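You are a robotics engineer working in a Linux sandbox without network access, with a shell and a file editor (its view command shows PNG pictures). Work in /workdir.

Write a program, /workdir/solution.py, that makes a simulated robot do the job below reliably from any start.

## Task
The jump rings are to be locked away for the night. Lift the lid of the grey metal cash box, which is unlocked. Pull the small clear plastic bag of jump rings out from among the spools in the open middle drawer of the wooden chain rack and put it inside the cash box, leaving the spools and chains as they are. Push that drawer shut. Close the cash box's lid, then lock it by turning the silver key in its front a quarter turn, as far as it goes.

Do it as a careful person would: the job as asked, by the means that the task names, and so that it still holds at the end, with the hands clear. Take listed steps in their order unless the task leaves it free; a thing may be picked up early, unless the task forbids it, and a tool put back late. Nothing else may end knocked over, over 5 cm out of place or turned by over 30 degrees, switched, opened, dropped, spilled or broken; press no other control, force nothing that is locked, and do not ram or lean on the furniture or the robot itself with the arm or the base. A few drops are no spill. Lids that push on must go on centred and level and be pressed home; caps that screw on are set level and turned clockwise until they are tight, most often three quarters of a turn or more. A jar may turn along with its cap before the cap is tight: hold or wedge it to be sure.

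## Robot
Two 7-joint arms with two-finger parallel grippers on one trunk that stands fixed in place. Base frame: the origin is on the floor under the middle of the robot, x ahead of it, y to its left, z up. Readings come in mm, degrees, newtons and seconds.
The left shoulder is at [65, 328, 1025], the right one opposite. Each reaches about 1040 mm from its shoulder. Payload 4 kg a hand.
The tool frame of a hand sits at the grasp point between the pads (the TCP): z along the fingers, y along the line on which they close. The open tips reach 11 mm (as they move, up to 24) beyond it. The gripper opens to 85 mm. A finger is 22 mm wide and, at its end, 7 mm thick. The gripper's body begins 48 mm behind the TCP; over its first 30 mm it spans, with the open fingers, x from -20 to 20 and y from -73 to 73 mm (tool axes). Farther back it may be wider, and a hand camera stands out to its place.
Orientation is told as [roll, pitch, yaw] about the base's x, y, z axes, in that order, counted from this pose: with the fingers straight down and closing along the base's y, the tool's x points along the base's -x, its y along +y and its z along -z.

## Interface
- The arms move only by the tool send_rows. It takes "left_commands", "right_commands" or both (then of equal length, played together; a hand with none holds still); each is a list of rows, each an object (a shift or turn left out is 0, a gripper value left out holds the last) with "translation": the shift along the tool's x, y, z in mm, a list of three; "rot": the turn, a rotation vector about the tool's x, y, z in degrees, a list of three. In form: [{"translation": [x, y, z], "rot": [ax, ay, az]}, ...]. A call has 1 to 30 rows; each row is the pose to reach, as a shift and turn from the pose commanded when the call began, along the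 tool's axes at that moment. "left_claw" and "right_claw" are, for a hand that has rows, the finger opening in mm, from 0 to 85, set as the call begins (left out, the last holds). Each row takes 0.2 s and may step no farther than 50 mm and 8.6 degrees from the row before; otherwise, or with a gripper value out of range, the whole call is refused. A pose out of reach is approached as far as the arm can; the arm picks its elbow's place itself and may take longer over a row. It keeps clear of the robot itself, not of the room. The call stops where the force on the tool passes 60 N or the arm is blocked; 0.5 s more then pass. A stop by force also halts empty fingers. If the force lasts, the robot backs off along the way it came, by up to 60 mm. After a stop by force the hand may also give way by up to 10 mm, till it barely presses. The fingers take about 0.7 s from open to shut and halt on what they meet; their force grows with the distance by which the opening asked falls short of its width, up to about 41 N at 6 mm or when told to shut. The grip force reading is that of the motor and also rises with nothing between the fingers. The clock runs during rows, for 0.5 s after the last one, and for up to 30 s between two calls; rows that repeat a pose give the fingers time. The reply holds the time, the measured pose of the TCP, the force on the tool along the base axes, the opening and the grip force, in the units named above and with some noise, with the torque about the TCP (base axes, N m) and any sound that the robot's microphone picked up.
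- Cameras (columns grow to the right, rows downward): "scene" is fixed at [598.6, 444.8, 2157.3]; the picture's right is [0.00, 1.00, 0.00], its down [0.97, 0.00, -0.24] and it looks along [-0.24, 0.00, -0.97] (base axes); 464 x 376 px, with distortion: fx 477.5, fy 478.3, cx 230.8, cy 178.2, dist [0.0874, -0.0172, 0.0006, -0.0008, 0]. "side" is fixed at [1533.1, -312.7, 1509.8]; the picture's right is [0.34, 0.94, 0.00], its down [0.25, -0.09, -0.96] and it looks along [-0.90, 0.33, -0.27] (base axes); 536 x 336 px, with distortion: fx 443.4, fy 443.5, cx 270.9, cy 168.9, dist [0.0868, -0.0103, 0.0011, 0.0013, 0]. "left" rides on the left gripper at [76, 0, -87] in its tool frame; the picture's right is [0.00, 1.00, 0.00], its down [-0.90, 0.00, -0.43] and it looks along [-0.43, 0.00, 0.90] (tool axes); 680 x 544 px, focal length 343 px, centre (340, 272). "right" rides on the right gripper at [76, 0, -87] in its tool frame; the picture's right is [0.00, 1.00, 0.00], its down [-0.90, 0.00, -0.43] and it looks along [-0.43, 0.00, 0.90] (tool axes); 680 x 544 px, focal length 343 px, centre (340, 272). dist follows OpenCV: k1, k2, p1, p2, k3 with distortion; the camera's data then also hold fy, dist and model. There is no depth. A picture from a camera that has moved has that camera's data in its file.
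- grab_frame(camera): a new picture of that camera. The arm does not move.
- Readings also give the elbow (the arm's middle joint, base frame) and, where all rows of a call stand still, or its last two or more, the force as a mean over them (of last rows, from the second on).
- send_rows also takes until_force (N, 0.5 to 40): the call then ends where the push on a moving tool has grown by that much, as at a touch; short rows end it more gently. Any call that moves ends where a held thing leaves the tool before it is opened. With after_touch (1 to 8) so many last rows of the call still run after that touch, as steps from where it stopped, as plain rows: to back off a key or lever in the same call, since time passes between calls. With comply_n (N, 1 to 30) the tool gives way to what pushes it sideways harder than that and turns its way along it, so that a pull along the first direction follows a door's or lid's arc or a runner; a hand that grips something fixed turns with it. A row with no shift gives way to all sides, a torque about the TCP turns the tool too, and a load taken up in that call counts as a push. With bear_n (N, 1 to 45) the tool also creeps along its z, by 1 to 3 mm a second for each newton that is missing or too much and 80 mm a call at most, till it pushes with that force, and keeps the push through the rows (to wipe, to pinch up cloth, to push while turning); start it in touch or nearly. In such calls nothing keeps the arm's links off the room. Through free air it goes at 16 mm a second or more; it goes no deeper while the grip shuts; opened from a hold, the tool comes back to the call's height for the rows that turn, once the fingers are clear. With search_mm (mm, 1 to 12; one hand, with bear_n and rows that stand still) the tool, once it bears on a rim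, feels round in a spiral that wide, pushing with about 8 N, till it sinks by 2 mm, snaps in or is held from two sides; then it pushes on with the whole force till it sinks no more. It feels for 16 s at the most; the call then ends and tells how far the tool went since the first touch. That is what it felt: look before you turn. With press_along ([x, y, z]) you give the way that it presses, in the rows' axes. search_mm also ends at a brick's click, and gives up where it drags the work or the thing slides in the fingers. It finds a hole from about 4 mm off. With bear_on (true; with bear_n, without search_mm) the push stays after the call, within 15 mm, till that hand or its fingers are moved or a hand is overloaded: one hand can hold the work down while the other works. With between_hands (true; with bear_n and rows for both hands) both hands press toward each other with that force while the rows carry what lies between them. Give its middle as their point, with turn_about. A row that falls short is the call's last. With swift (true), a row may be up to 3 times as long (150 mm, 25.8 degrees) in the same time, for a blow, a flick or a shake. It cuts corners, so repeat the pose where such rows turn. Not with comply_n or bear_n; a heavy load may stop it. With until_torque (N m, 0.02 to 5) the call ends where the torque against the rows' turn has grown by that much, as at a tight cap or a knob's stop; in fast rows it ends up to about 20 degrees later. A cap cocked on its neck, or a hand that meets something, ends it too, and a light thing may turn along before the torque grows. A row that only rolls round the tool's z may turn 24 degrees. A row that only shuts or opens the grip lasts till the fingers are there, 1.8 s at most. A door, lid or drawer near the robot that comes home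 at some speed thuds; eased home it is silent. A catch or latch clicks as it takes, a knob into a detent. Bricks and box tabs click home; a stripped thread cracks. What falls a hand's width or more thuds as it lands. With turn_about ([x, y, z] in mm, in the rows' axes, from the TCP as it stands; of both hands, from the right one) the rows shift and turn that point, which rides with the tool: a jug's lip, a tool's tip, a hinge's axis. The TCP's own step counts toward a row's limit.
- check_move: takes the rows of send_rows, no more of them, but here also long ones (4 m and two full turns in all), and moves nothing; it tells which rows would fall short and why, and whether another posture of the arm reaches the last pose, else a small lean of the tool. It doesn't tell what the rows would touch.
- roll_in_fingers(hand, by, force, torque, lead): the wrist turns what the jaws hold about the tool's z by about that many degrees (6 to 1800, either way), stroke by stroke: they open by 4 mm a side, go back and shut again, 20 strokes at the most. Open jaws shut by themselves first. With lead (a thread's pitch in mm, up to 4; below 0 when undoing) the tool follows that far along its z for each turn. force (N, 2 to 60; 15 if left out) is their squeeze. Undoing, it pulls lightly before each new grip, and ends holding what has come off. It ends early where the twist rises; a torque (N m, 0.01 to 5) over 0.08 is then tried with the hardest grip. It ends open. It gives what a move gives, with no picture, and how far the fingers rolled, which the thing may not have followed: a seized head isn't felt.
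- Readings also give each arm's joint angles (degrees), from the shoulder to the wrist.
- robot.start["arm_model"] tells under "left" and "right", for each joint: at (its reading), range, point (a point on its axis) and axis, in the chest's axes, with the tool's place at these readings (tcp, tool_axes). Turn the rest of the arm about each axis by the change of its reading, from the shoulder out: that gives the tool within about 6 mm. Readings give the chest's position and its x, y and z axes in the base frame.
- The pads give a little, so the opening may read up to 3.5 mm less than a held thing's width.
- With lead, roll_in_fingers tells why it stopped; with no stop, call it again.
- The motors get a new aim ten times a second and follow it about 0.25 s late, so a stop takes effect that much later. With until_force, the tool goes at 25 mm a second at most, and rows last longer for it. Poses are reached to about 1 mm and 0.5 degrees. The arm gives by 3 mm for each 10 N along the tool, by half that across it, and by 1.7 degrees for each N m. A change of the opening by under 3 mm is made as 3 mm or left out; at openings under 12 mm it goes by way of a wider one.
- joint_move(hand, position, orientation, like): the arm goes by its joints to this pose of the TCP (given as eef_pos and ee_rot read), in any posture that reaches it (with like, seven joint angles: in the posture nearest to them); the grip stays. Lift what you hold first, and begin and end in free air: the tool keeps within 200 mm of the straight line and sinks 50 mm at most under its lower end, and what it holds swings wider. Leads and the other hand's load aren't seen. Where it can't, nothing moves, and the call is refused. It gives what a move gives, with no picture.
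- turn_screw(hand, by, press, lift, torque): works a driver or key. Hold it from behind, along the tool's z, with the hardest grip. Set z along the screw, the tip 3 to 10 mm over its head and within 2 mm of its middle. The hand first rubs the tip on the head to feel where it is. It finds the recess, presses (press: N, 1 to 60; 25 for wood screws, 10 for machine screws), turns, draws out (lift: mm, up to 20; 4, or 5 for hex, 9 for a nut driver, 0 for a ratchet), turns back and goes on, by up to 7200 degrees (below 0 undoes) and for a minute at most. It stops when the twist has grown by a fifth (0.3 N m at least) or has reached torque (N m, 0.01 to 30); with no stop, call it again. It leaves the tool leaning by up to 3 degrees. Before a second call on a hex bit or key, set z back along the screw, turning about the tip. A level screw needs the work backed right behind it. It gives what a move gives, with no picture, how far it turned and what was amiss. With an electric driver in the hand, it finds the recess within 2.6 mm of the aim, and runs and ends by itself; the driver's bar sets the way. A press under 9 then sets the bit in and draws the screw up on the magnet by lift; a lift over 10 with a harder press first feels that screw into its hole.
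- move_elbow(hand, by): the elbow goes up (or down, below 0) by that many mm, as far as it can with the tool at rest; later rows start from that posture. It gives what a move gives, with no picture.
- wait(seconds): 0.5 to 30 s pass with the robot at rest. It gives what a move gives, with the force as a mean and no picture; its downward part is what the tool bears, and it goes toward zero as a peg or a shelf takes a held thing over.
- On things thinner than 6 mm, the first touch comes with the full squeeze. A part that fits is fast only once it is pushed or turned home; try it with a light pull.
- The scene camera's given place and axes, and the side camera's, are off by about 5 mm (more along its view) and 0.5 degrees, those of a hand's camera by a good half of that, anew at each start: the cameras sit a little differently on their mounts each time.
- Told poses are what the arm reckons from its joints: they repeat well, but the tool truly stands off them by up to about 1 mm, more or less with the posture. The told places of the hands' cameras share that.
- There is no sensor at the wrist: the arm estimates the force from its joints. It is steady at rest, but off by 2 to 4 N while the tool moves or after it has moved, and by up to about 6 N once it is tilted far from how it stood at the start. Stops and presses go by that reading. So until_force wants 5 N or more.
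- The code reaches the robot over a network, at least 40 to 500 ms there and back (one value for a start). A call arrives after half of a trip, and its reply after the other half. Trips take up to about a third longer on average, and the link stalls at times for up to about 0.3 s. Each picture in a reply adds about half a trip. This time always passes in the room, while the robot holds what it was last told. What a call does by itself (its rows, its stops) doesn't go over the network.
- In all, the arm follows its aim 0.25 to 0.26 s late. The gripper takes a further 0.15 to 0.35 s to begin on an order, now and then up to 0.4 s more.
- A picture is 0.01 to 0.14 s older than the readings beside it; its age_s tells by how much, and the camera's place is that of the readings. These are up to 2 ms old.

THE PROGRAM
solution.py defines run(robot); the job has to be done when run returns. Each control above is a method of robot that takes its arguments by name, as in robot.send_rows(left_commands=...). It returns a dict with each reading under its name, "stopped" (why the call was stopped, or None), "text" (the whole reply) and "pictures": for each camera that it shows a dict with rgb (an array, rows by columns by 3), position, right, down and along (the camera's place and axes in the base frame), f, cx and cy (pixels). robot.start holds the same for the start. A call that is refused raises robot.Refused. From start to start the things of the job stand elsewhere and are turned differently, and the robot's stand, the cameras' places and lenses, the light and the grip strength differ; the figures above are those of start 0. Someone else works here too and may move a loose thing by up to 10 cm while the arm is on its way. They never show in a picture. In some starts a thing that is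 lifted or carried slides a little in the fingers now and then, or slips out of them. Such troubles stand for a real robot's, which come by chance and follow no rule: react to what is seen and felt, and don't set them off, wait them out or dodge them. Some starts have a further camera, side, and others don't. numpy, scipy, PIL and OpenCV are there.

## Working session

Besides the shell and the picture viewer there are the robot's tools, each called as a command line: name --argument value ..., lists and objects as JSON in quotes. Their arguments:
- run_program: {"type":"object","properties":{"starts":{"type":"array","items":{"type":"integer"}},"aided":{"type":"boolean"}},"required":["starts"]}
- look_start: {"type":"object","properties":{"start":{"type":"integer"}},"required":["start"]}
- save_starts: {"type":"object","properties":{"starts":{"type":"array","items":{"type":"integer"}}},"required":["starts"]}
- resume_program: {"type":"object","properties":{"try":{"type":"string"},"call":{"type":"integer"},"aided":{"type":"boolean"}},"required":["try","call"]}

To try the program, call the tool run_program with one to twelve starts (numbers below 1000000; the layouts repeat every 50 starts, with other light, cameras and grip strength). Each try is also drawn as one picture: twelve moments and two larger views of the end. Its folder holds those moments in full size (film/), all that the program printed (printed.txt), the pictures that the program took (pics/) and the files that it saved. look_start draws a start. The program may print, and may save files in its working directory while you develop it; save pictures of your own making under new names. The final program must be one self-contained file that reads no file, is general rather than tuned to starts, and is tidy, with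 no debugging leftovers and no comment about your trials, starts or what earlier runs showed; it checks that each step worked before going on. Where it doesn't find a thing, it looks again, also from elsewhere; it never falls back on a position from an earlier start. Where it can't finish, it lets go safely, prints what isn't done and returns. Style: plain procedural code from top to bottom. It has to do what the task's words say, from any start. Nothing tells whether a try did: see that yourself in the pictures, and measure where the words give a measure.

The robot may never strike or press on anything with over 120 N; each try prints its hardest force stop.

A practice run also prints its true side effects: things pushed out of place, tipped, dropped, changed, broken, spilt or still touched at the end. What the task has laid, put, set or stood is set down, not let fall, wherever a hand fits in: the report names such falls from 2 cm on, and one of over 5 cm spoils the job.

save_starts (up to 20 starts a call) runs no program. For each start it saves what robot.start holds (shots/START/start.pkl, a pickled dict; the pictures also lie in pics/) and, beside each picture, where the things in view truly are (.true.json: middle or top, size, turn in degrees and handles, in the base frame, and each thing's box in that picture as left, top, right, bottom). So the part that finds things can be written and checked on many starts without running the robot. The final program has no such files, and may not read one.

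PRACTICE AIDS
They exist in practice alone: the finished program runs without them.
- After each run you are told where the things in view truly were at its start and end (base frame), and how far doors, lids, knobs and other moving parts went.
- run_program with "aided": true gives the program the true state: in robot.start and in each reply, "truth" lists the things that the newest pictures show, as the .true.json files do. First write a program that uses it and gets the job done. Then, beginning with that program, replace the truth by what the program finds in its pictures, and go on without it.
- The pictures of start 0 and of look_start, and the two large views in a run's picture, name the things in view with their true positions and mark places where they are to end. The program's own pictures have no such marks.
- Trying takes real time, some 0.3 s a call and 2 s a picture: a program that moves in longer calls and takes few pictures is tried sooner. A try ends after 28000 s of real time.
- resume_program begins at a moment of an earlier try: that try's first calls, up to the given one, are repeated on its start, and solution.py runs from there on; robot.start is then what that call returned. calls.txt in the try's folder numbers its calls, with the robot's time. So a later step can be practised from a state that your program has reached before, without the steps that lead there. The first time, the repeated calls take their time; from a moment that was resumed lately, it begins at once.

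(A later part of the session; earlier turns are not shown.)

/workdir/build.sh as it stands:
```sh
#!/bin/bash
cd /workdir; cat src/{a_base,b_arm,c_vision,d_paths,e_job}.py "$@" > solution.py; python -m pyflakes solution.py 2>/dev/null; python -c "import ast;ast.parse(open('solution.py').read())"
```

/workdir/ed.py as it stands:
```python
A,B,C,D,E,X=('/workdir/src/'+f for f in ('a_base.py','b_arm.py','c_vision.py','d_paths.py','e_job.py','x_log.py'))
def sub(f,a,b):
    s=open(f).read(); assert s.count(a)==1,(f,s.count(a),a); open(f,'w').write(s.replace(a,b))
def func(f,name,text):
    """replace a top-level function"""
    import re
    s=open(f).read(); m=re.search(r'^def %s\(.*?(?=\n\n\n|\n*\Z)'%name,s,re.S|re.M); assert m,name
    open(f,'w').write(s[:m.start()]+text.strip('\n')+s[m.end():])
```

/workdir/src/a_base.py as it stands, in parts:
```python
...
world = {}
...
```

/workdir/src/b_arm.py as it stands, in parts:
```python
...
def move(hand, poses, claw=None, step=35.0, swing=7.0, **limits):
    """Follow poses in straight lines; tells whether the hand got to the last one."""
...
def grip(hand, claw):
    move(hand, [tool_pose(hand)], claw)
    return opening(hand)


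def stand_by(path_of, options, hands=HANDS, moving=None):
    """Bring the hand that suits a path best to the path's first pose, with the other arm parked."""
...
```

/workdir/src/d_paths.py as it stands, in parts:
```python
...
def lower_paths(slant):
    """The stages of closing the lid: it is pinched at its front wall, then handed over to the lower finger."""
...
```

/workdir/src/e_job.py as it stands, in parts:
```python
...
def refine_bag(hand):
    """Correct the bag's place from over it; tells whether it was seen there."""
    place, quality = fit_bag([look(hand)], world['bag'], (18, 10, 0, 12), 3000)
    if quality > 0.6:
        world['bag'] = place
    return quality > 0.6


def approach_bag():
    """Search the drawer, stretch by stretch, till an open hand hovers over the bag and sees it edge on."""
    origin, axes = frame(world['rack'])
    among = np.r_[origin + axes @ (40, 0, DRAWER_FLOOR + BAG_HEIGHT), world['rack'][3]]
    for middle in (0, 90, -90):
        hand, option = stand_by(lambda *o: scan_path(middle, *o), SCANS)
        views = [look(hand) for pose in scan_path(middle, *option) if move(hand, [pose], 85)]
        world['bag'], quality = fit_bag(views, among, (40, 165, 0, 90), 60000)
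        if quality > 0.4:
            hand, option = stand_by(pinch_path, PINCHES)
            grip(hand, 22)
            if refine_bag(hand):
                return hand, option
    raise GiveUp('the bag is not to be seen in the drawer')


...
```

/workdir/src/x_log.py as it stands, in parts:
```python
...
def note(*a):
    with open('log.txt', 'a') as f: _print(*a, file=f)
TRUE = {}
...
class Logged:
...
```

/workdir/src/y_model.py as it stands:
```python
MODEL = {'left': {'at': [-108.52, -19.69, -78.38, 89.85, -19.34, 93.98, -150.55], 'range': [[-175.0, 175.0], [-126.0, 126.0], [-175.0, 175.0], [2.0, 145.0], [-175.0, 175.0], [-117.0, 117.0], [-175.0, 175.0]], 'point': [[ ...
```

View /tmp/a.png

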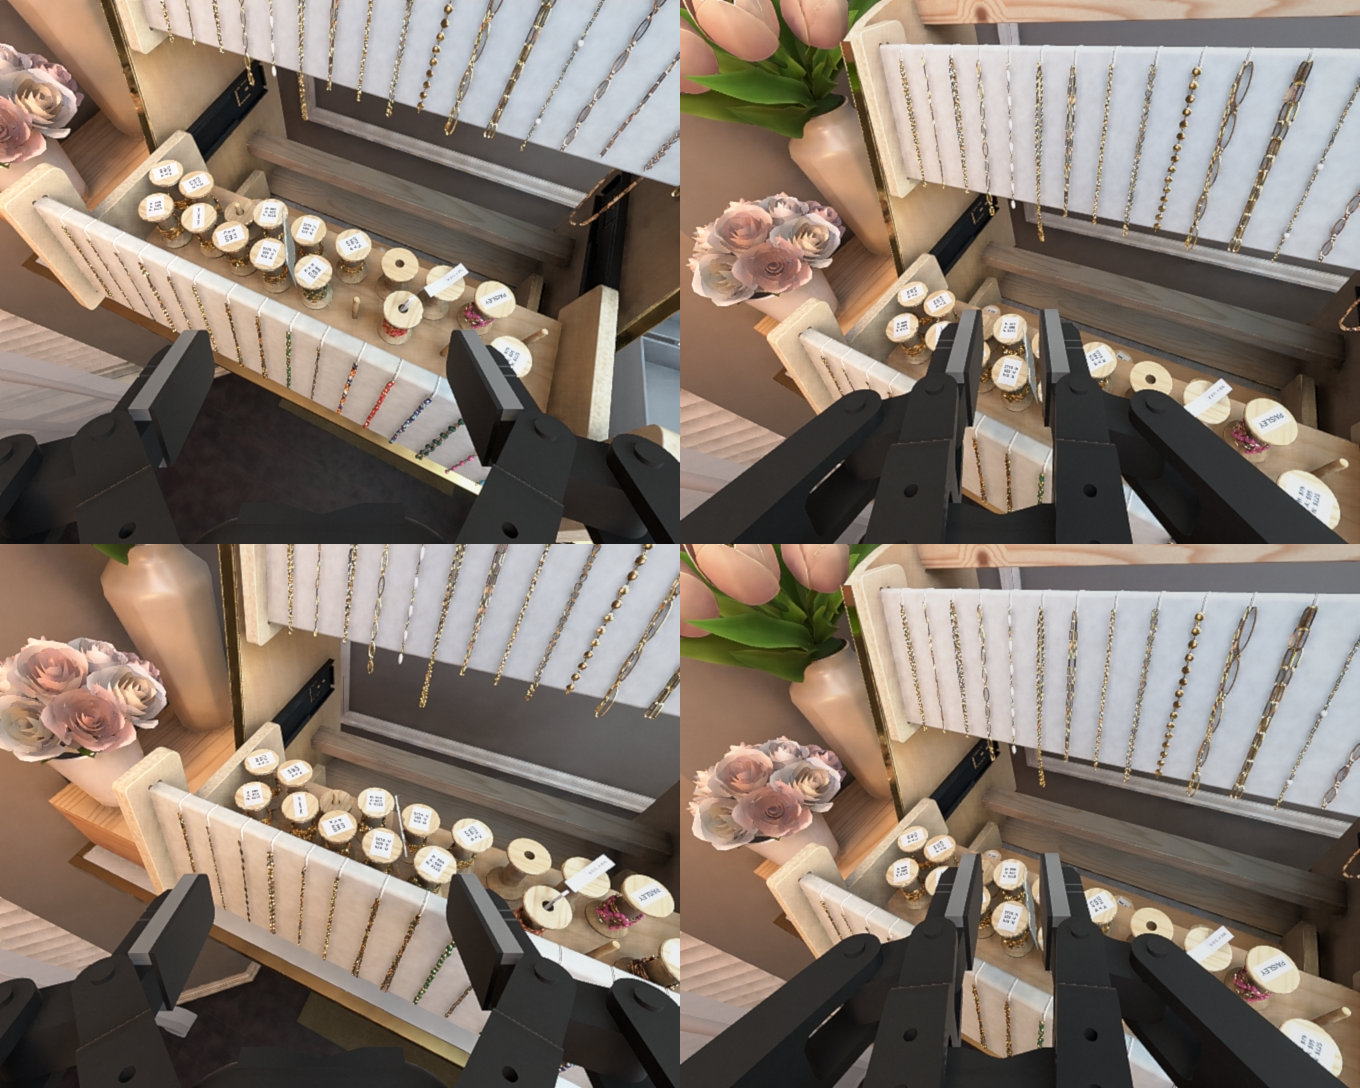

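```bash
cd /workdir && python - <<'E'
from ed import *
sub(E,"""            grip(hand, 22)
            if refine_bag(hand):
                return hand, option""","""            if refine_bag(hand):
                grip(hand, 22)
                return hand, option""")
sub(E,"        if quality > 0.4:\n            hand, option = stand_by(pinch_path","        if quality > 0.28:\n            hand, option = stand_by(pinch_path")
E
grep "PLAN close_lid/approach" runs/015_start208/log.txt; sed -n 74,78p runs/015_start208/calls.txt; head -c 300 src/y_model.py
cat > src/z_test.py <<'E'

def run(robot):
    robot = Logged(robot)
    world.update(robot=robot, reading=robot.start, model=MODEL, busy='right')
    hand = 'right'
    def tr(tag):
        r = robot.grab_frame(camera=hand); note('   TRUE', tag, TRUE['box'])
        return r
    tr('start'); world['box'] = np.array([738.2, -164.8, 940.8, -0.5, 15., 90])
    st = lower_paths(163)
    for i, pose in enumerate(st[6][:6] + st[6][6::3]):
        move(hand, [pose], step=10); r = tr(i)
        cv2.imwrite('s%02d.png' % i, r['pictures'][hand]['rgb'][:, :, ::-1])
E
./build.sh src/x_log.py src/y_model.py src/z_test.py
```

```text
PLAN close_lid/approach_box/stand_by right (163,) [   9.   36.   -4.   46.   17.   42. -107.]
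74 211.2 s grab_frame
75 218.8 s send_rows
76 219.0 s grab_frame
77 225.2 s send_rows
78 227.1 s send_rows

MODEL = {'left': {'at': [-108.52, -19.69, -78.38, 89.85, -19.34, 93.98, -150.55], 'range': [[-175.0, 175.0], [-126.0, 126.0], [-175.0, 175.0], [2.0, 145.0], [-175.0, 175.0], [-117.0, 117.0], [-175.0, 175.0]], 'point': [[60.0, 330.0, -128.4], [54.9, 328.3, 0.0], [71.4, 259.1, 198.1], [97.0, 186.7, 3
```

resume_program --try "015_start208" --call 76 --aided true

```text
start 208: the program ran to its end; ended at 233 s after 25 calls; force stops 0; side effects: none; picture: runs/016_start208/film.png
truly, at the start (base frame, mm): cash box lid middle [823.0, -163.0, 1016.0], turned to -0.0 degrees (shut 0.0, open 105.0); small bag of jump rings middle [760.0, 300.0, 1111.0], turned 31.0 degrees; middle chain drawer middle [721.0, 259.0, 1106.0], slid to 125.0 (shut 0.0, open 125.0); cash box key middle [733.0, -160.0, 969.0], turned to 90.0 degrees (shut 0.0, open 90.0); gold rolo chain spool middle [745.0, 307.0, 1102.0], turned -90.0 degrees; gold cable chain spool middle [746.0, 341.0, 1102.0], turned -90.0 degrees; green enamel chain spool middle [746.0, 271.0, 1102.0], turned -90.0 degrees; gold bar chain spool middle [744.0, 410.0, 1102.0], turned -90.0 degrees; gold ring chain spool middle [750.0, 373.0, 1102.0], turned -90.0 degrees; red enamel chain spool middle [746.0, 202.0, 1109.0], turned -90.0 degrees; gold wheat chain spool middle [778.0, 325.0, 1102.0], turned -90.0 degrees; short empty spool middle [777.0, 357.0, 1093.0], turned -90.0 degrees; fine gold chain spool middle [775.0, 391.0, 1104.0], turned -90.0 degrees; gold figaro chain spool middle [776.0, 290.0, 1102.0], turned -90.0 degrees; gold curb chain spool middle [774.0, 421.0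, 1104.0], turned -90.0 degrees; gold paperclip chain spool middle [779.0, 254.0, 1102.0], turned -90.0 degrees
truly, at the end (base frame, mm): cash box lid middle [821.0, -164.0, 1016.0], turned to -0.0 degrees (shut 0.0, open 105.0); small bag of jump rings middle [847.0, -208.0, 943.0], turned 1.0 degrees; middle chain drawer middle [846.0, 259.0, 1106.0], slid to 0.0 (shut 0.0, open 125.0); cash box key middle [731.0, -159.0, 969.0], turned to 90.0 degrees (shut 0.0, open 90.0); cash box middle [821.0, -163.0, 966.0], turned -90.0 degrees; spare gold rope chain spool middle [950.0, -430.0, 962.0], turned -90.0 degrees; welding stylus middle [888.0, -495.0, 948.0], turned -90.0 degrees; garnet bead chain spool middle [870.0, 129.0, 1102.0], turned -90.0 degrees; green bead chain middle [804.0, 155.0, 1123.0]; pink bead chain spool middle [905.0, 147.0, 1102.0], turned -90.0 degrees; gift box lid middle [1150.0, -350.0, 968.0], turned -90.0 degrees; gift box middle [1150.0, -350.0, 957.0], turned -90.0 degrees; rose gold heart chain spool middle [904.0, 129.0, 1226.0], turned -90.0 degrees; tagged empty spool middle [903.0, 182.0, 1102.0], turned -90.0 degrees; copper earth plate middle [889.0, -640.0, 946.0], turned -90.0 degrees
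truly, parts that move: cash box lid turns from 0 (shut) to 105 (open) degrees: -0 at the start, -0 to 105 on the way, -0 at the end; middle chain drawer slides from 0 (shut) to 125 (open) mm: 125 at the start, -0 to 125 on the way, 0 at the end; cash box key turns from 0 (shut) to 90 (open) degrees: 90 at the start, 90 to 90 on the way, 90 at the end; top chain drawer slides from 0 (shut) to 125 (open) mm: 0 at the start, 0 to 0 on the way, 0 at the end
```

```bash
cd /workdir && cut -c1-150 runs/016_start208/log.txt; python - <<'E'
import cv2,glob,numpy as np
im=[cv2.imread('/workdir/runs/016_start208/s%02d.png'%i)[150:500,150:560] for i in (0,3,5,7,9,11)]
cv2.imwrite('/tmp/a.png',np.vstack([np.hstack(im[:3]),np.hstack(im[3:])]))
E
```

```text
   TRUE start [ 738.  -162.   940.    -0.6   15.    90. ]
  2 s r t220 [ 736.1 -225.  1061.6] F [-2.5  1.  -0.6] w 44.8 q [  22   24   11   94   25   14 -126] 
   TRUE 0 [ 738.  -162.   940.    -0.6   12.3   90. ]
  4 s r t221 [ 734.5 -225.  1055.7] F [-3.9  1.4 -1.2] w 44.8 q [  21   25   11   94   25   14 -125] 
   TRUE 1 [ 738.  -162.   940.    -0.6   10.5   90. ]
  6 s r t222 [ 733.8 -224.  1050.8] F [-4.2  0.2 -1.6] w 44.8 q [  22   25   12   95   25   13 -126] 
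   TRUE 2 [ 738.  -162.   940.    -0.6    9.    90. ]
  8 s r t224 [ 733.4 -224.4 1047.6] F [-3.   2.2 -1.8] w 44.8 q [  23   25   14   96   25   12 -127] 
   TRUE 3 [ 738.  -162.   940.    -0.6    7.8   90. ]
 10 s r t225 [ 732.1 -225.4 1041.3] F [-2.1  2.7 -2. ] w 44.8 q [  24   26   14   97   26   10 -127] 
   TRUE 4 [ 738.  -162.   940.    -0.6    5.8   90. ]
 12 s r t226 [ 732.  -225.8 1037.1] F [-3.2  1.3 -0.9] w 44.8 q [  24   26   15   97   26   10 -127] 
   TRUE 5 [ 738.  -163.   940.    -0.5    4.4   90. ]
 14 s r t227 [ 731.7 -224.1 1032.9] F [-3.   0.2 -1.6] w 44.8 q [  25   26   16   97   26    9 -128] 
   TRUE 6 [ 738.  -162.   940.    -0.6    3.1   90. ]
 16 s r t228 [ 731.7 -224.  1031.4] F [-2.3  1.7 -1.7] w 44.8 q [  24   26   15   98   25    9 -128] 
   TRUE 7 [ 739.  -162.   940.    -0.5    2.5   90. ]
 18 s r t230 [ 731.3 -225.6 1027.8] F [-3.   1.2 -1.5] w 44.8 q [  25   26   16   98   26    9 -128] 
   TRUE 8 [ 739.  -163.   940.     0.     1.4   90. ]
 20 s r t231 [ 731.3 -224.8 1024.6] F [-2.1 -0.2 -2.8] w 44.8 q [  25   27   17   98   26    8 -128] 
   TRUE 9 [ 739.  -163.   940.     0.     0.4   90. ]
 22 s r t232 [ 732.  -224.4 1023.6] F [-3.3  0.8 -1.5] w 44.8 q [  26   27   18   98   26    7 -128] 
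   TRUE 10 [ 739. -163.  940.    0.   -0.   90.]
 24 s r t233 [ 731.1 -224.4 1019.8] F [-0.7  0.9  0.3] w 44.5 q [  26   27   18   99   25    6 -128] 
   TRUE 11 [ 739. -163.  940.    0.   -0.   90.]
```

View /tmp/a.png

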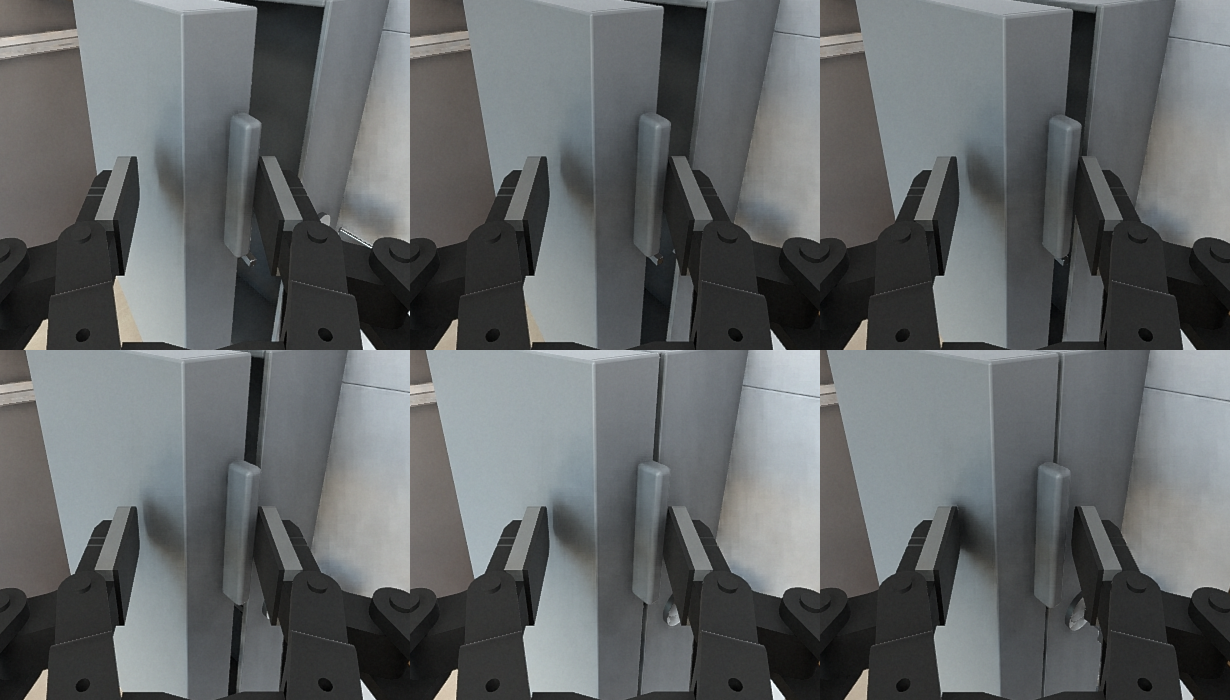

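```bash
cd /workdir && ./build.sh src/x_log.py
```

```text
(no output)
```

run_program --starts '[212,236,239,241,246,218,219,220,221,222,223,224]' --aided true

```text
start 212: the program ran to its end; ended at 295 s after 100 calls; force stops 0; side effects: none; picture: runs/017_start212/film.png
truly, at the start (base frame, mm): cash box lid middle [664.0, -269.0, 1016.0], turned to -0.0 degrees (shut 0.0, open 105.0); small bag of jump rings middle [962.0, 98.0, 1111.0], turned -14.0 degrees; middle chain drawer middle [905.0, 98.0, 1106.0], slid to 125.0 (shut 0.0, open 125.0); cash box key middle [597.0, -209.0, 969.0], turned to 90.0 degrees (shut 0.0, open 90.0); welding stylus middle [490.0, -554.0, 948.0], turned -135.0 degrees; spare gold rope chain spool middle [580.0, -552.0, 962.0], turned -135.0 degrees; cash box middle [665.0, -268.0, 966.0], turned -128.0 degrees; copper earth plate middle [388.0, -657.0, 946.0], turned -135.0 degrees; gold bangle middle [276.0, -728.0, 943.0], turned -135.0 degrees
truly, at the end (base frame, mm): cash box lid middle [658.0, -264.0, 1016.0], turned to -0.0 degrees (shut 0.0, open 105.0); small bag of jump rings middle [640.0, -302.0, 943.0], turned -64.0 degrees; middle chain drawer middle [993.0, 9.0, 1106.0], slid to 0.0 (shut 0.0, open 125.0); cash box key middle [591.0, -204.0, 974.0], turned to -0.0 degrees (shut 0.0, open 90.0)
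truly, parts that move: cash box lid turns from 0 (shut) to 105 (open) degrees: -0 at the start, -0 to 105 on the way, -0 at the end; middle chain drawer slides from 0 (shut) to 125 (open) mm: 125 at the start, -0 to 125 on the way, 0 at the end; cash box key turns from 0 (shut) to 90 (open) degrees: 90 at the start, -0 to 90 on the way, -0 at the end

start 236: the program ran to its end; ended at 337 s after 113 calls; force stops 0; side effects: none; picture: runs/017_start236/film.png
truly, at the start (base frame, mm): cash box lid middle [679.0, -284.0, 1016.0], turned to -0.0 degrees (shut 0.0, open 105.0); small bag of jump rings middle [962.0, 98.0, 1111.0], turned -14.0 degrees; middle chain drawer middle [905.0, 98.0, 1106.0], slid to 125.0 (shut 0.0, open 125.0); cash box key middle [631.0, -208.0, 969.0], turned to 90.0 degrees (shut 0.0, open 90.0); welding stylus middle [490.0, -554.0, 948.0], turned -135.0 degrees; spare gold rope chain spool middle [580.0, -552.0, 962.0], turned -135.0 degrees; cash box middle [680.0, -284.0, 966.0], turned -145.0 degrees; copper earth plate middle [388.0, -657.0, 946.0], turned -135.0 degrees
truly, at the end (base frame, mm): cash box lid middle [674.0, -287.0, 1016.0], turned to -0.0 degrees (shut 0.0, open 105.0); small bag of jump rings middle [715.0, -272.0, 943.0], turned -32.0 degrees; middle chain drawer middle [993.0, 9.0, 1106.0], slid to 0.0 (shut 0.0, open 125.0); cash box key middle [623.0, -212.0, 974.0], turned to -0.0 degrees (shut 0.0, open 90.0)
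truly, parts that move: cash box lid turns from 0 (shut) to 105 (open) degrees: -0 at the start, -0 to 105 on the way, -0 at the end; middle chain drawer slides from 0 (shut) to 125 (open) mm: 125 at the start, -0 to 125 on the way, 0 at the end; cash box key turns from 0 (shut) to 90 (open) degrees: 90 at the start, -0 to 90 on the way, -0 at the end; top chain drawer slides from 0 (shut) to 125 (open) mm: 0 at the start, 0 to 0 on the way, 0 at the end

start 239: the program ran to its end; ended at 300 s after 100 calls; force stops 0; side effects: none; picture: runs/017_start239/film.png
truly, at the start (base frame, mm): cash box lid middle [563.0, -371.0, 1016.0], turned to -0.0 degrees (shut 0.0, open 105.0); small bag of jump rings middle [891.0, 28.0, 1111.0], turned -14.0 degrees; middle chain drawer middle [834.0, 27.0, 1106.0], slid to 125.0 (shut 0.0, open 125.0); cash box key middle [514.0, -296.0, 969.0], turned to 90.0 degrees (shut 0.0, open 90.0); cash box middle [565.0, -371.0, 966.0], turned -143.0 degrees; welding stylus middle [419.0, -624.0, 948.0], turned -135.0 degrees; spare gold rope chain spool middle [509.0, -622.0, 962.0], turned -135.0 degrees; copper earth plate middle [317.0, -728.0, 946.0], turned -135.0 degrees
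truly, at the end (base frame, mm): cash box lid middle [561.0, -369.0, 1016.0], turned to -0.0 degrees (shut 0.0, open 105.0); small bag of jump rings middle [541.0, -405.0, 943.0], turned -67.0 degrees; middle chain drawer middle [923.0, -62.0, 1106.0], slid to 0.0 (shut 0.0, open 125.0); cash box key middle [511.0, -294.0, 974.0], turned to -0.0 degrees (shut 0.0, open 90.0)
truly, parts that move: cash box lid turns from 0 (shut) to 105 (open) degrees: -0 at the start, -0 to 105 on the way, -0 at the end; middle chain drawer slides from 0 (shut) to 125 (open) mm: 125 at the start, -0 to 125 on the way, 0 at the end; cash box key turns from 0 (shut) to 90 (open) degrees: 90 at the start, -0 to 90 on the way, -0 at the end; welder power key slides from 0 (shut) to 2 (open) mm: -0 at the start, -0 to -0 on the way, -0 at the end; top chain drawer slides from 0 (shut) to 125 (open) mm: 0 at the start, 0 to 0 on the way, 0 at the end

start 241: the program ran to its end; ended at 351 s after 115 calls; force stops 0; side effects: none; picture: runs/017_start241/film.png
truly, at the start (base frame, mm): cash box lid middle [658.0, -298.0, 1016.0], turned to -0.0 degrees (shut 0.0, open 105.0); small bag of jump rings middle [962.0, 98.0, 1111.0], turned -14.0 degrees; middle chain drawer middle [905.0, 98.0, 1106.0], slid to 125.0 (shut 0.0, open 125.0); cash box key middle [609.0, -223.0, 969.0], turned to 90.0 degrees (shut 0.0, open 90.0); welding stylus middle [490.0, -554.0, 948.0], turned -135.0 degrees; cash box middle [660.0, -298.0, 966.0], turned -143.0 degrees; spare gold rope chain spool middle [580.0, -552.0, 962.0], turned -135.0 degrees; copper earth plate middle [388.0, -657.0, 946.0], turned -135.0 degrees
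truly, at the end (base frame, mm): cash box lid middle [655.0, -297.0, 1016.0], turned to -0.0 degrees (shut 0.0, open 105.0); small bag of jump rings middle [697.0, -281.0, 943.0], turned -32.0 degrees; middle chain drawer middle [993.0, 9.0, 1106.0], slid to 0.0 (shut 0.0, open 125.0); cash box key middle [604.0, -223.0, 974.0], turned to -0.0 degrees (shut 0.0, open 90.0)
truly, parts that move: cash box lid turns from 0 (shut) to 105 (open) degrees: -0 at the start, -0 to 105 on the way, -0 at the end; middle chain drawer slides from 0 (shut) to 125 (open) mm: 125 at the start, -0 to 125 on the way, 0 at the end; cash box key turns from 0 (shut) to 90 (open) degrees: 90 at the start, -0 to 90 on the way, -0 at the end; welder power key slides from 0 (shut) to 2 (open) mm: -0 at the start, -0 to -0 on the way, -0 at the end; top chain drawer slides from 0 (shut) to 125 (open) mm: 0 at the start, 0 to 0 on the way, 0 at the end

start 246: the program ran to its end; ended at 10 s after 4 calls; force stops 0; side effects: none; picture: runs/017_start246/film.png
truly, at the start (base frame, mm): cash box lid middle [487.0, 424.0, 1016.0], turned to -0.0 degrees (shut 0.0, open 105.0); small bag of jump rings middle [78.0, 714.0, 1111.0], turned 76.0 degrees; middle chain drawer middle [79.0, 658.0, 1106.0], slid to 125.0 (shut 0.0, open 125.0); cash box key middle [427.0, 357.0, 969.0], turned to 90.0 degrees (shut 0.0, open 90.0); chunky paperclip chain middle [207.0, 698.0, 1248.0]; long oval chain middle [191.0, 713.0, 1245.0]; pearl chain middle [221.0, 683.0, 1247.0]; rose gold oval chain middle [235.0, 670.0, 1249.0]; gold heart chain middle [164.0, 739.0, 1244.0]; rose gold paperclip chain middle [248.0, 658.0, 1251.0]; gold twist chain middle [150.0, 754.0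, 1246.0]; double paperclip chain middle [136.0, 768.0, 1246.0]; top chain drawer middle [193.0, 771.0, 1230.0], slid to 0.0 (shut 0.0, open 125.0); looped rose gold chain middle [271.0, 647.0, 1172.0]; chunky paperclip chain spool middle [231.0, 764.0, 1226.0], turned -45.0 degrees; tagged empty spool middle [174.0, 643.0, 1102.0], turned -45.0 degrees
truly, at the end (base frame, mm): cash box lid middle [487.0, 424.0, 1016.0], turned to -0.0 degrees (shut 0.0, open 105.0); small bag of jump rings middle [78.0, 714.0, 1111.0], turned 76.0 degrees; middle chain drawer middle [79.0, 658.0, 1106.0], slid to 125.0 (shut 0.0, open 125.0); cash box key middle [427.0, 357.0, 969.0], turned to 90.0 degrees (shut 0.0, open 90.0); garnet bead chain middle [165.0, 513.0, 1124.0]; rose gold paperclip chain middle [248.0, 658.0, 1251.0]; turquoise bead chain middle [150.0, 528.0, 1125.0]; rose gold oval chain middle [235.0, 670.0, 1249.0]; pink bead chain middle [137.0, 541.0, 1124.0]; pearl chain middle [221.0, 683.0, 1247.0]; green bead chain middle [123.0, 555.0, 1123.0]; chunky paperclip chain middle [207.0, 698.0, 1248.0]; blue enamel chain middle [109.0, 569.0, 1124.0]; looped rose gold chain middle [271.0, 647.0, 1172.0]; rose gold heart chain spool middle [300.0, 695.0, 1226.0], turned -45.0 degrees; long oval chain middle [191.0, 713.0, 1245.0]
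truly, parts that move: cash box lid turns from 0 (shut) to 105 (open) degrees: -0 at the start, -0 to -0 on the way, -0 at the end; middle chain drawer slides from 0 (shut) to 125 (open) mm: 125 at the start, 125 to 125 on the way, 125 at the end; cash box key turns from 0 (shut) to 90 (open) degrees: 90 at the start, 90 to 90 on the way, 90 at the end; top chain drawer slides from 0 (shut) to 125 (open) mm: 0 at the start, 0 to 0 on the way, 0 at the end
Not done: open the cash box, put the bag in it, shut the drawer, close the lid, lock the box (an arm was stopped on its way).

start 218: the program ran to its end; ended at 261 s after 99 calls; force stops 0; side effects: none; picture: runs/017_start218/film.png
truly, at the start (base frame, mm): cash box lid middle [635.0, -66.0, 1016.0], turned to -0.0 degrees (shut 0.0, open 105.0); small bag of jump rings middle [560.0, 400.0, 1111.0], turned 31.0 degrees; middle chain drawer middle [521.0, 359.0, 1106.0], slid to 125.0 (shut 0.0, open 125.0); cash box key middle [545.0, -78.0, 969.0], turned to 90.0 degrees (shut 0.0, open 90.0); gold paperclip chain middle [480.0, 335.0, 1127.0]; green enamel chain middle [480.0, 354.0, 1126.0]; rainbow enamel chain middle [480.0, 315.0, 1127.0]; gold figaro chain middle [480.0, 373.0, 1125.0]; red enamel chain middle [480.0, 295.0, 1125.0]; gold rolo chain middle [479.0, 393.0, 1124.0]; blue enamel chain middle [479.0, 275.0, 1124.0]; green bead chain middle [479.0, 255.0, 1123.0]; gold wheat chain middle [480.0, 415.0, 1127.0]; right looped gold chain middle [482.0, 294.0, 1064.0]; left looped gold chain middle [482.0, 418.0, 1062.0]; green enamel chain spool middle [546.0, 371.0, 1102.0], turned -90.0 degrees
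truly, at the end (base frame, mm): cash box lid middle [631.0, -69.0, 1016.0], turned to -0.0 degrees (shut 0.0, open 105.0); small bag of jump rings middle [665.0, -97.0, 943.0], turned 16.0 degrees; middle chain drawer middle [646.0, 359.0, 1106.0], slid to -0.0 (shut 0.0, open 125.0); cash box key middle [543.0, -85.0, 974.0], turned to -0.0 degrees (shut 0.0, open 90.0)
truly, parts that move: cash box lid turns from 0 (shut) to 105 (open) degrees: -0 at the start, -0 to 105 on the way, -0 at the end; middle chain drawer slides from 0 (shut) to 125 (open) mm: 125 at the start, -0 to 125 on the way, -0 at the end; cash box key turns from 0 (shut) to 90 (open) degrees: 90 at the start, -0 to 90 on the way, -0 at the end; top chain drawer slides from 0 (shut) to 125 (open) mm: 0 at the start, 0 to 0 on the way, 0 at the end

start 219: the program ran to its end; ended at 247 s after 98 calls; force stops 0; side effects: none; picture: runs/017_start219/film.png
truly, at the start (base frame, mm): cash box lid middle [568.0, -24.0, 1016.0], turned to -0.0 degrees (shut 0.0, open 105.0); small bag of jump rings middle [510.0, 450.0, 1111.0], turned 31.0 degrees; middle chain drawer middle [471.0, 409.0, 1106.0], slid to 125.0 (shut 0.0, open 125.0); cash box key middle [478.0, -24.0, 969.0], turned to 90.0 degrees (shut 0.0, open 90.0); blue enamel chain middle [429.0, 325.0, 1124.0]; red enamel chain middle [430.0, 345.0, 1125.0]; green bead chain middle [429.0, 305.0, 1123.0]; rainbow enamel chain middle [430.0, 365.0, 1127.0]; pink bead chain middle [429.0, 286.0, 1124.0]; gold paperclip chain middle [430.0, 385.0, 1127.0]; green enamel chain middle [430.0, 404.0, 1126.0]; right looped gold chain middle [432.0, 344.0, 1064.0]; gold figaro chain middle [430.0, 423.0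, 1125.0]; garnet bead chain middle [429.0, 246.0, 1124.0]; gold rolo chain middle [429.0, 443.0, 1124.0]; red enamel chain spool middle [496.0, 352.0, 1109.0], turned -90.0 degrees
truly, at the end (base frame, mm): cash box lid middle [563.0, -23.0, 1016.0], turned to -0.0 degrees (shut 0.0, open 105.0); small bag of jump rings middle [589.0, -57.0, 943.0], turned 4.0 degrees; middle chain drawer middle [596.0, 409.0, 1106.0], slid to 0.0 (shut 0.0, open 125.0); cash box key middle [473.0, -23.0, 974.0], turned to -0.0 degrees (shut 0.0, open 90.0); chunky paperclip chain middle [590.0, 347.0, 1248.0]; long oval chain middle [589.0, 369.0, 1245.0]; gold twist chain middle [589.0, 427.0, 1246.0]; double paperclip chain middle [589.0, 447.0, 1246.0]; double gold cable chain middle [587.0, 466.0, 1232.0]; white marquise chain middle [589.0, 486.0, 1245.0]
truly, parts that move: cash box lid turns from 0 (shut) to 105 (open) degrees: -0 at the start, -0 to 105 on the way, -0 at the end; middle chain drawer slides from 0 (shut) to 125 (open) mm: 125 at the start, -0 to 125 on the way, 0 at the end; cash box key turns from 0 (shut) to 90 (open) degrees: 90 at the start, -0 to 90 on the way, -0 at the end; top chain drawer slides from 0 (shut) to 125 (open) mm: 0 at the start, 0 to 0 on the way, 0 at the end; bottom chain drawer slides from 0 (shut) to 125 (open) mm: 0 at the start, 0 to 0 on the way, 0 at the end

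start 220: the program ran to its end; ended at 267 s after 99 calls; force stops 0; side effects: none; picture: runs/017_start220/film.png
truly, at the start (base frame, mm): cash box lid middle [610.0, -124.0, 1016.0], turned to -0.0 degrees (shut 0.0, open 105.0); small bag of jump rings middle [560.0, 400.0, 1111.0], turned 31.0 degrees; middle chain drawer middle [521.0, 359.0, 1106.0], slid to 125.0 (shut 0.0, open 125.0); cash box key middle [520.0, -125.0, 969.0], turned to 90.0 degrees (shut 0.0, open 90.0); gold paperclip chain middle [480.0, 335.0, 1127.0]; green enamel chain middle [480.0, 354.0, 1126.0]; rainbow enamel chain middle [480.0, 315.0, 1127.0]; gold figaro chain middle [480.0, 373.0, 1125.0]; red enamel chain middle [480.0, 295.0, 1125.0]; gold rolo chain middle [479.0, 393.0, 1124.0]; blue enamel chain middle [479.0, 275.0, 1124.0]; green bead chain middle [479.0, 255.0, 1123.0]; gold wheat chain middle [480.0, 415.0, 1127.0]; right looped gold chain middle [482.0, 294.0, 1064.0]; left looped gold chain middle [482.0, 418.0, 1062.0]; red enamel chain spool middle [546.0, 302.0, 1109.0], turned -90.0 degrees
truly, at the end (base frame, mm): cash box lid middle [607.0, -121.0, 1016.0], turned to -0.0 degrees (shut 0.0, open 105.0); small bag of jump rings middle [632.0, -155.0, 943.0], turned 4.0 degrees; middle chain drawer middle [646.0, 359.0, 1106.0], slid to 0.0 (shut 0.0, open 125.0); cash box key middle [517.0, -120.0, 974.0], turned to -0.0 degrees (shut 0.0, open 90.0)
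truly, parts that move: cash box lid turns from 0 (shut) to 105 (open) degrees: -0 at the start, -0 to 105 on the way, -0 at the end; middle chain drawer slides from 0 (shut) to 125 (open) mm: 125 at the start, -0 to 125 on the way, 0 at the end; cash box key turns from 0 (shut) to 90 (open) degrees: 90 at the start, -0 to 90 on the way, -0 at the end; welder power key slides from 0 (shut) to 2 (open) mm: -0 at the start, -0 to -0 on the way, -0 at the end; top chain drawer slides from 0 (shut) to 125 (open) mm: 0 at the start, 0 to 0 on the way, 0 at the end

start 221: the program ran to its end; ended at 296 s after 100 calls; force stops 0; side effects: none; picture: runs/017_start221/film.png
truly, at the start (base frame, mm): cash box lid middle [804.0, -269.0, 1016.0], turned to -0.0 degrees (shut 0.0, open 105.0); small bag of jump rings middle [760.0, 300.0, 1111.0], turned 31.0 degrees; middle chain drawer middle [721.0, 259.0, 1106.0], slid to 125.0 (shut 0.0, open 125.0); cash box key middle [714.0, -265.0, 969.0], turned to 90.0 degrees (shut 0.0, open 90.0); gold rolo chain spool middle [745.0, 307.0, 1102.0], turned -90.0 degrees; gold cable chain spool middle [746.0, 341.0, 1102.0], turned -90.0 degrees; green enamel chain spool middle [746.0, 271.0, 1102.0], turned -90.0 degrees; gold bar chain spool middle [744.0, 410.0, 1102.0], turned -90.0 degrees; gold ring chain spool middle [750.0, 373.0, 1102.0], turned -90.0 degrees; red enamel chain spool middle [746.0, 202.0, 1109.0], turned -90.0 degrees; gold wheat chain spool middle [778.0, 325.0, 1102.0], turned -90.0 degrees; short empty spool middle [777.0, 357.0, 1093.0], turned -90.0 degrees; fine gold chain spool middle [775.0, 391.0, 1104.0], turned -90.0 degrees; gold figaro chain spool middle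 [776.0, 290.0, 1102.0], turned -90.0 degrees; gold curb chain spool middle [774.0, 421.0, 1104.0], turned -90.0 degrees; gold paperclip chain spool middle [779.0, 254.0, 1102.0], turned -90.0 degrees
truly, at the end (base frame, mm): cash box lid middle [795.0, -269.0, 1016.0], turned to -0.0 degrees (shut 0.0, open 105.0); small bag of jump rings middle [807.0, -307.0, 943.0], turned -12.0 degrees; cash box top [803.0, -268.0, 943.0], turned -93.0 degrees; middle chain drawer middle [846.0, 259.0, 1106.0], slid to 0.0 (shut 0.0, open 125.0); cash box key middle [705.0, -262.0, 974.0], turned to 0.0 degrees (shut 0.0, open 90.0)
truly, parts that move: cash box lid turns from 0 (shut) to 105 (open) degrees: -0 at the start, -0 to 105 on the way, -0 at the end; middle chain drawer slides from 0 (shut) to 125 (open) mm: 125 at the start, -0 to 125 on the way, 0 at the end; cash box key turns from 0 (shut) to 90 (open) degrees: 90 at the start, -0 to 90 on the way, 0 at the end; top chain drawer slides from 0 (shut) to 125 (open) mm: 0 at the start, 0 to 0 on the way, 0 at the end; welder power key slides from 0 (shut) to 2 (open) mm: -0 at the start, -0 to -0 on the way, -0 at the end

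start 222: the program ran to its end; ended at 267 s after 98 calls; force stops 0; side effects: none; picture: runs/017_start222/film.png
truly, at the start (base frame, mm): cash box lid middle [602.0, -209.0, 1016.0], turned to -0.0 degrees (shut 0.0, open 105.0); small bag of jump rings middle [560.0, 300.0, 1111.0], turned 31.0 degrees; middle chain drawer middle [521.0, 259.0, 1106.0], slid to 125.0 (shut 0.0, open 125.0); cash box key middle [513.0, -201.0, 969.0], turned to 90.0 degrees (shut 0.0, open 90.0); gold cable chain middle [480.0, 333.0, 1126.0]; gold ring chain middle [480.0, 354.0, 1125.0]; gold wheat chain middle [480.0, 315.0, 1127.0]; gold bar chain middle [479.0, 373.0, 1124.0]; gold rolo chain middle [479.0, 293.0, 1124.0]; fine gold chain middle [479.0, 394.0, 1124.0]; gold figaro chain middle [480.0, 273.0, 1125.0]; left looped gold chain middle [482.0, 318.0, 1062.0]; double gold curb chain middle [480.0, 414.0, 1128.0]; green enamel chain middle [480.0, 254.0, 1126.0]; rainbow enamel chain middle [480.0, 215.0, 1127.0]; gold cable chain spool middle [546.0, 341.0, 1102.0], turned -90.0 degrees
truly, at the end (base frame, mm): cash box lid middle [593.0, -200.0, 1016.0], turned to -0.0 degrees (shut 0.0, open 105.0); small bag of jump rings middle [611.0, -239.0, 943.0], turned -7.0 degrees; cash box top [601.0, -200.0, 943.0], turned -96.0 degrees; middle chain drawer middle [646.0, 259.0, 1106.0], slid to 0.0 (shut 0.0, open 125.0); cash box key middle [504.0, -189.0, 974.0], turned to -0.0 degrees (shut 0.0, open 90.0)
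truly, parts that move: cash box lid turns from 0 (shut) to 105 (open) degrees: -0 at the start, -0 to 105 on the way, -0 at the end; middle chain drawer slides from 0 (shut) to 125 (open) mm: 125 at the start, -0 to 125 on the way, 0 at the end; cash box key turns from 0 (shut) to 90 (open) degrees: 90 at the start, -0 to 90 on the way, -0 at the end; top chain drawer slides from 0 (shut) to 125 (open) mm: 0 at the start, 0 to 0 on the way, 0 at the end

start 223: the program ran to its end; ended at 274 s after 101 calls; force stops 0; side effects: none; picture: runs/017_start223/film.png
truly, at the start (base frame, mm): cash box lid middle [774.0, -189.0, 1016.0], turned to -0.0 degrees (shut 0.0, open 105.0); small bag of jump rings middle [710.0, 350.0, 1111.0], turned 31.0 degrees; middle chain drawer middle [671.0, 309.0, 1106.0], slid to 125.0 (shut 0.0, open 125.0); cash box key middle [684.0, -194.0, 969.0], turned to 90.0 degrees (shut 0.0, open 90.0); gold rolo chain spool middle [695.0, 357.0, 1102.0], turned -90.0 degrees; green enamel chain spool middle [696.0, 321.0, 1102.0], turned -90.0 degrees; gold cable chain spool middle [696.0, 391.0, 1102.0], turned -90.0 degrees; red enamel chain spool middle [696.0, 252.0, 1109.0], turned -90.0 degrees; gold ring chain spool middle [700.0, 423.0, 1102.0], turned -90.0 degrees; gold bar chain spool middle [694.0, 460.0, 1102.0], turned -90.0 degrees; gold figaro chain spool middle [726.0, 340.0, 1102.0], turned -90.0 degrees; gold wheat chain spool middle [728.0, 375.0, 1102.0], turned -90.0 degrees; gold paperclip chain spool middle [729.0, 304.0, 1102.0], turned -90.0 degrees; garnet bead chain spool middle [695.0, 179.0, 1102.0], turned -90.0 degrees; empty spool middle [728.0, 266.0, 1102.0], turned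 -90.0 degrees; short empty spool middle [727.0, 407.0, 1093.0], turned -90.0 degrees
truly, at the end (base frame, mm): cash box lid middle [770.0, -189.0, 1016.0], turned to -0.0 degrees (shut 0.0, open 105.0); small bag of jump rings middle [790.0, -263.0, 943.0], turned -3.0 degrees; cash box top [777.0, -187.0, 943.0], turned -86.0 degrees; middle chain drawer middle [796.0, 309.0, 1106.0], slid to 0.0 (shut 0.0, open 125.0); cash box key middle [680.0, -194.0, 974.0], turned to -0.0 degrees (shut 0.0, open 90.0)
truly, parts that move: cash box lid turns from 0 (shut) to 105 (open) degrees: -0 at the start, -0 to 105 on the way, -0 at the end; middle chain drawer slides from 0 (shut) to 125 (open) mm: 125 at the start, -0 to 125 on the way, 0 at the end; cash box key turns from 0 (shut) to 90 (open) degrees: 90 at the start, -0 to 90 on the way, -0 at the end; top chain drawer slides from 0 (shut) to 125 (open) mm: 0 at the start, 0 to 0 on the way, 0 at the end; welder power key slides from 0 (shut) to 2 (open) mm: -0 at the start, -0 to -0 on the way, -0 at the end

start 224: the program ran to its end; ended at 317 s after 100 calls; force stops 0; side effects: none; picture: runs/017_start224/film.png
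truly, at the start (base frame, mm): cash box lid middle [618.0, -82.0, 1016.0], turned to -0.0 degrees (shut 0.0, open 105.0); small bag of jump rings middle [560.0, 400.0, 1111.0], turned 31.0 degrees; middle chain drawer middle [521.0, 359.0, 1106.0], slid to 125.0 (shut 0.0, open 125.0); cash box key middle [529.0, -97.0, 969.0], turned to 90.0 degrees (shut 0.0, open 90.0); gold paperclip chain middle [480.0, 335.0, 1127.0]; green enamel chain middle [480.0, 354.0, 1126.0]; rainbow enamel chain middle [480.0, 315.0, 1127.0]; gold figaro chain middle [480.0, 373.0, 1125.0]; red enamel chain middle [480.0, 295.0, 1125.0]; gold rolo chain middle [479.0, 393.0, 1124.0]; blue enamel chain middle [479.0, 275.0, 1124.0]; green bead chain middle [479.0, 255.0, 1123.0]; gold wheat chain middle [480.0, 415.0, 1127.0]; right looped gold chain middle [482.0, 294.0, 1064.0]; left looped gold chain middle [482.0, 418.0, 1062.0]; turquoise bead chain middle [480.0, 217.0, 1125.0]
truly, at the end (base frame, mm): cash box lid middle [616.0, -83.0, 1016.0], turned to -0.0 degrees (shut 0.0, open 105.0); small bag of jump rings middle [655.0, -142.0, 943.0], turned 17.0 degrees; middle chain drawer middle [646.0, 359.0, 1106.0], slid to 0.0 (shut 0.0, open 125.0); cash box key middle [528.0, -102.0, 974.0], turned to -0.0 degrees (shut 0.0, open 90.0)
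truly, parts that move: cash box lid turns from 0 (shut) to 105 (open) degrees: -0 at the start, -0 to 105 on the way, -0 at the end; middle chain drawer slides from 0 (shut) to 125 (open) mm: 125 at the start, -0 to 125 on the way, 0 at the end; cash box key turns from 0 (shut) to 90 (open) degrees: 90 at the start, -0 to 90 on the way, -0 at the end; top chain drawer slides from 0 (shut) to 125 (open) mm: 0 at the start, 0 to 0 on the way, 0 at the end
```

```bash
cd /workdir && python stats.py 017 | cut -c1-170
```

```text
017_start212 []
017_start218 []
017_start219 []
017_start220 []
017_start221 []
017_start222 []
017_start223 []
017_start224 []
017_start236 []
017_start239 []
017_start241 []
017_start246 ["@1:['left  out of reach, approached as far as the arm can: row 3 (row 3: joint 6 at", "@3:['left  out of reach, approached as far as the arm can: row 1 (ro
survey rack                                                n 11 q 0.29..0.36 (017_start241) mean [-0.6  3.   0.  -0.1  0. ] max [4.5 8.6 0.  1.6 0. ]
survey box                                                 n 11 q 0.27..0.42 (017_start220) mean [-0.7  0.3  0.  -0.   0. ] max [ 3.  15.7  0.   2.5  0. ]
survey/inspect_rack rack                                   n 11 q 0.40..0.50 (017_start239) mean [-1.5 -0.2 -0.   0.1 -1.2] max [5.3 4.1 2.  0.5 2.2]
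survey/inspect_box margin                                  n 11 q 0.31..0.42 (017_start212)
survey/inspect_box box                                     n 11 q 0.50..0.61 (017_start223) mean [ 0.1  0.2 -1.   0.1  0.1] max [2.6 4.  3.  0.5 0.4]
open_lid/approach_box/refine_box box                       n 11 q 0.42..0.51 (017_start239) mean [-1.1 -0.2 -0.3 -0.1  0.1] max [2.7 3.6 1.9 0.3 0.4]
open_lid/raise_lid/refine_box box                          n 11 q 0.52..0.64 (017_start220) mean [-1.7 -0.1 -0.4 -0.1  0.1] max [4.1 3.6 2.5 0.4 0.4]
open_lid/inspect_box margin                                n 11 q 0.12..0.22 (017_start241)
open_lid/inspect_box box                                   n 11 q 0.47..0.57 (017_start220) mean [-0.5  1.5 -1.8  0.1  1. ] max [2.6 4.7 3.  0.6 1.9]
stow_bag/take_bag/approach_bag bag                         n 13 q 0.33..0.69 (017_start241) mean [-3.5  0.  -0.2  0.4] max [9.5 3.9 2.  6. ]
stow_bag/take_bag/approach_bag/refine_bag bag              n 13 q 0.48..0.95 (017_start236) mean [-5.1 -0.6 -0.2  1.4] max [16.3  4.6  2.   4.3]
stow_bag/take_bag/refine_bag bag                           n 12 q 0.56..0.96 (017_start241) mean [ 0.  -0.4 -0.1  1.9] max [2.3 3.7 2.  4.5]
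stow_bag/lay_bag/refine_box box                            n 11 q 0.57..0.73 (017_start220) mean [-1.8  1.5  0.7  0.   1. ] max [4.  7.2 3.  0.4 1.9]
stow_bag/inspect_box margin                                n 11 q 0.15..0.24 (017_start220)
stow_bag/inspect_box box                                   n 11 q 0.48..0.58 (017_start220) mean [-0.3  0.3 -1.7  0.1  0.9] max [2.9 3.2 3.  0.6 1.9]
pale                                                       n 11 q 2217.00..2349.00 (017_start212)
shut_drawer/inspect_drawer rack                            n 11 q 0.36..0.45 (017_start236) mean [-1.5 -0.  -0.   0.1 -0.3] max [5.3 3.4 2.  0.5 1.4]
close_lid/inspect_box margin                               n 22 q 0.15..0.41 (017_start236)
close_lid/inspect_box box                                  n 22 q 0.47..0.62 (017_start220) mean [-0.3  0.8 -1.2  0.1  0.5] max [2.5 4.1 3.  0.6 1.9]
close_lid/approach_box/refine_box box                      n 11 q 0.48..0.65 (017_start223) mean [ 0.3  0.1  1.5 -0.1  1. ] max [4.6 6.5 3.  0.9 1.9]
close_lid/lower_lid/refine_box box                         n 11 q 0.51..0.61 (017_start220) mean [ 1.   0.7 -0.7 -0.3  0.5] max [5.2 4.5 3.  0.6 2. ]
close_lid/lower_lid/refine_box box low                     n 11 q 0.38..0.49 (017_start223) mean [-1.2 -0.   0.3 -0.1 -0.2] max [3.5 3.4 2.6 0.3 0.7]
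lock_box/swing_key/approach_box/refine_box box             n 22 q 0.52..0.67 (017_start220) mean [-0.7  0.  -0.   0.  -0.1] max [2.3 3.6 2.6 0.5 0.4]
lock_box/swing_key/refine_box box                          n 22 q 0.55..0.69 (017_start220) mean [-0.8 -0.1 -0.   0.  -0.1] max [2.4 3.7 2.8 0.5 0.4]
```

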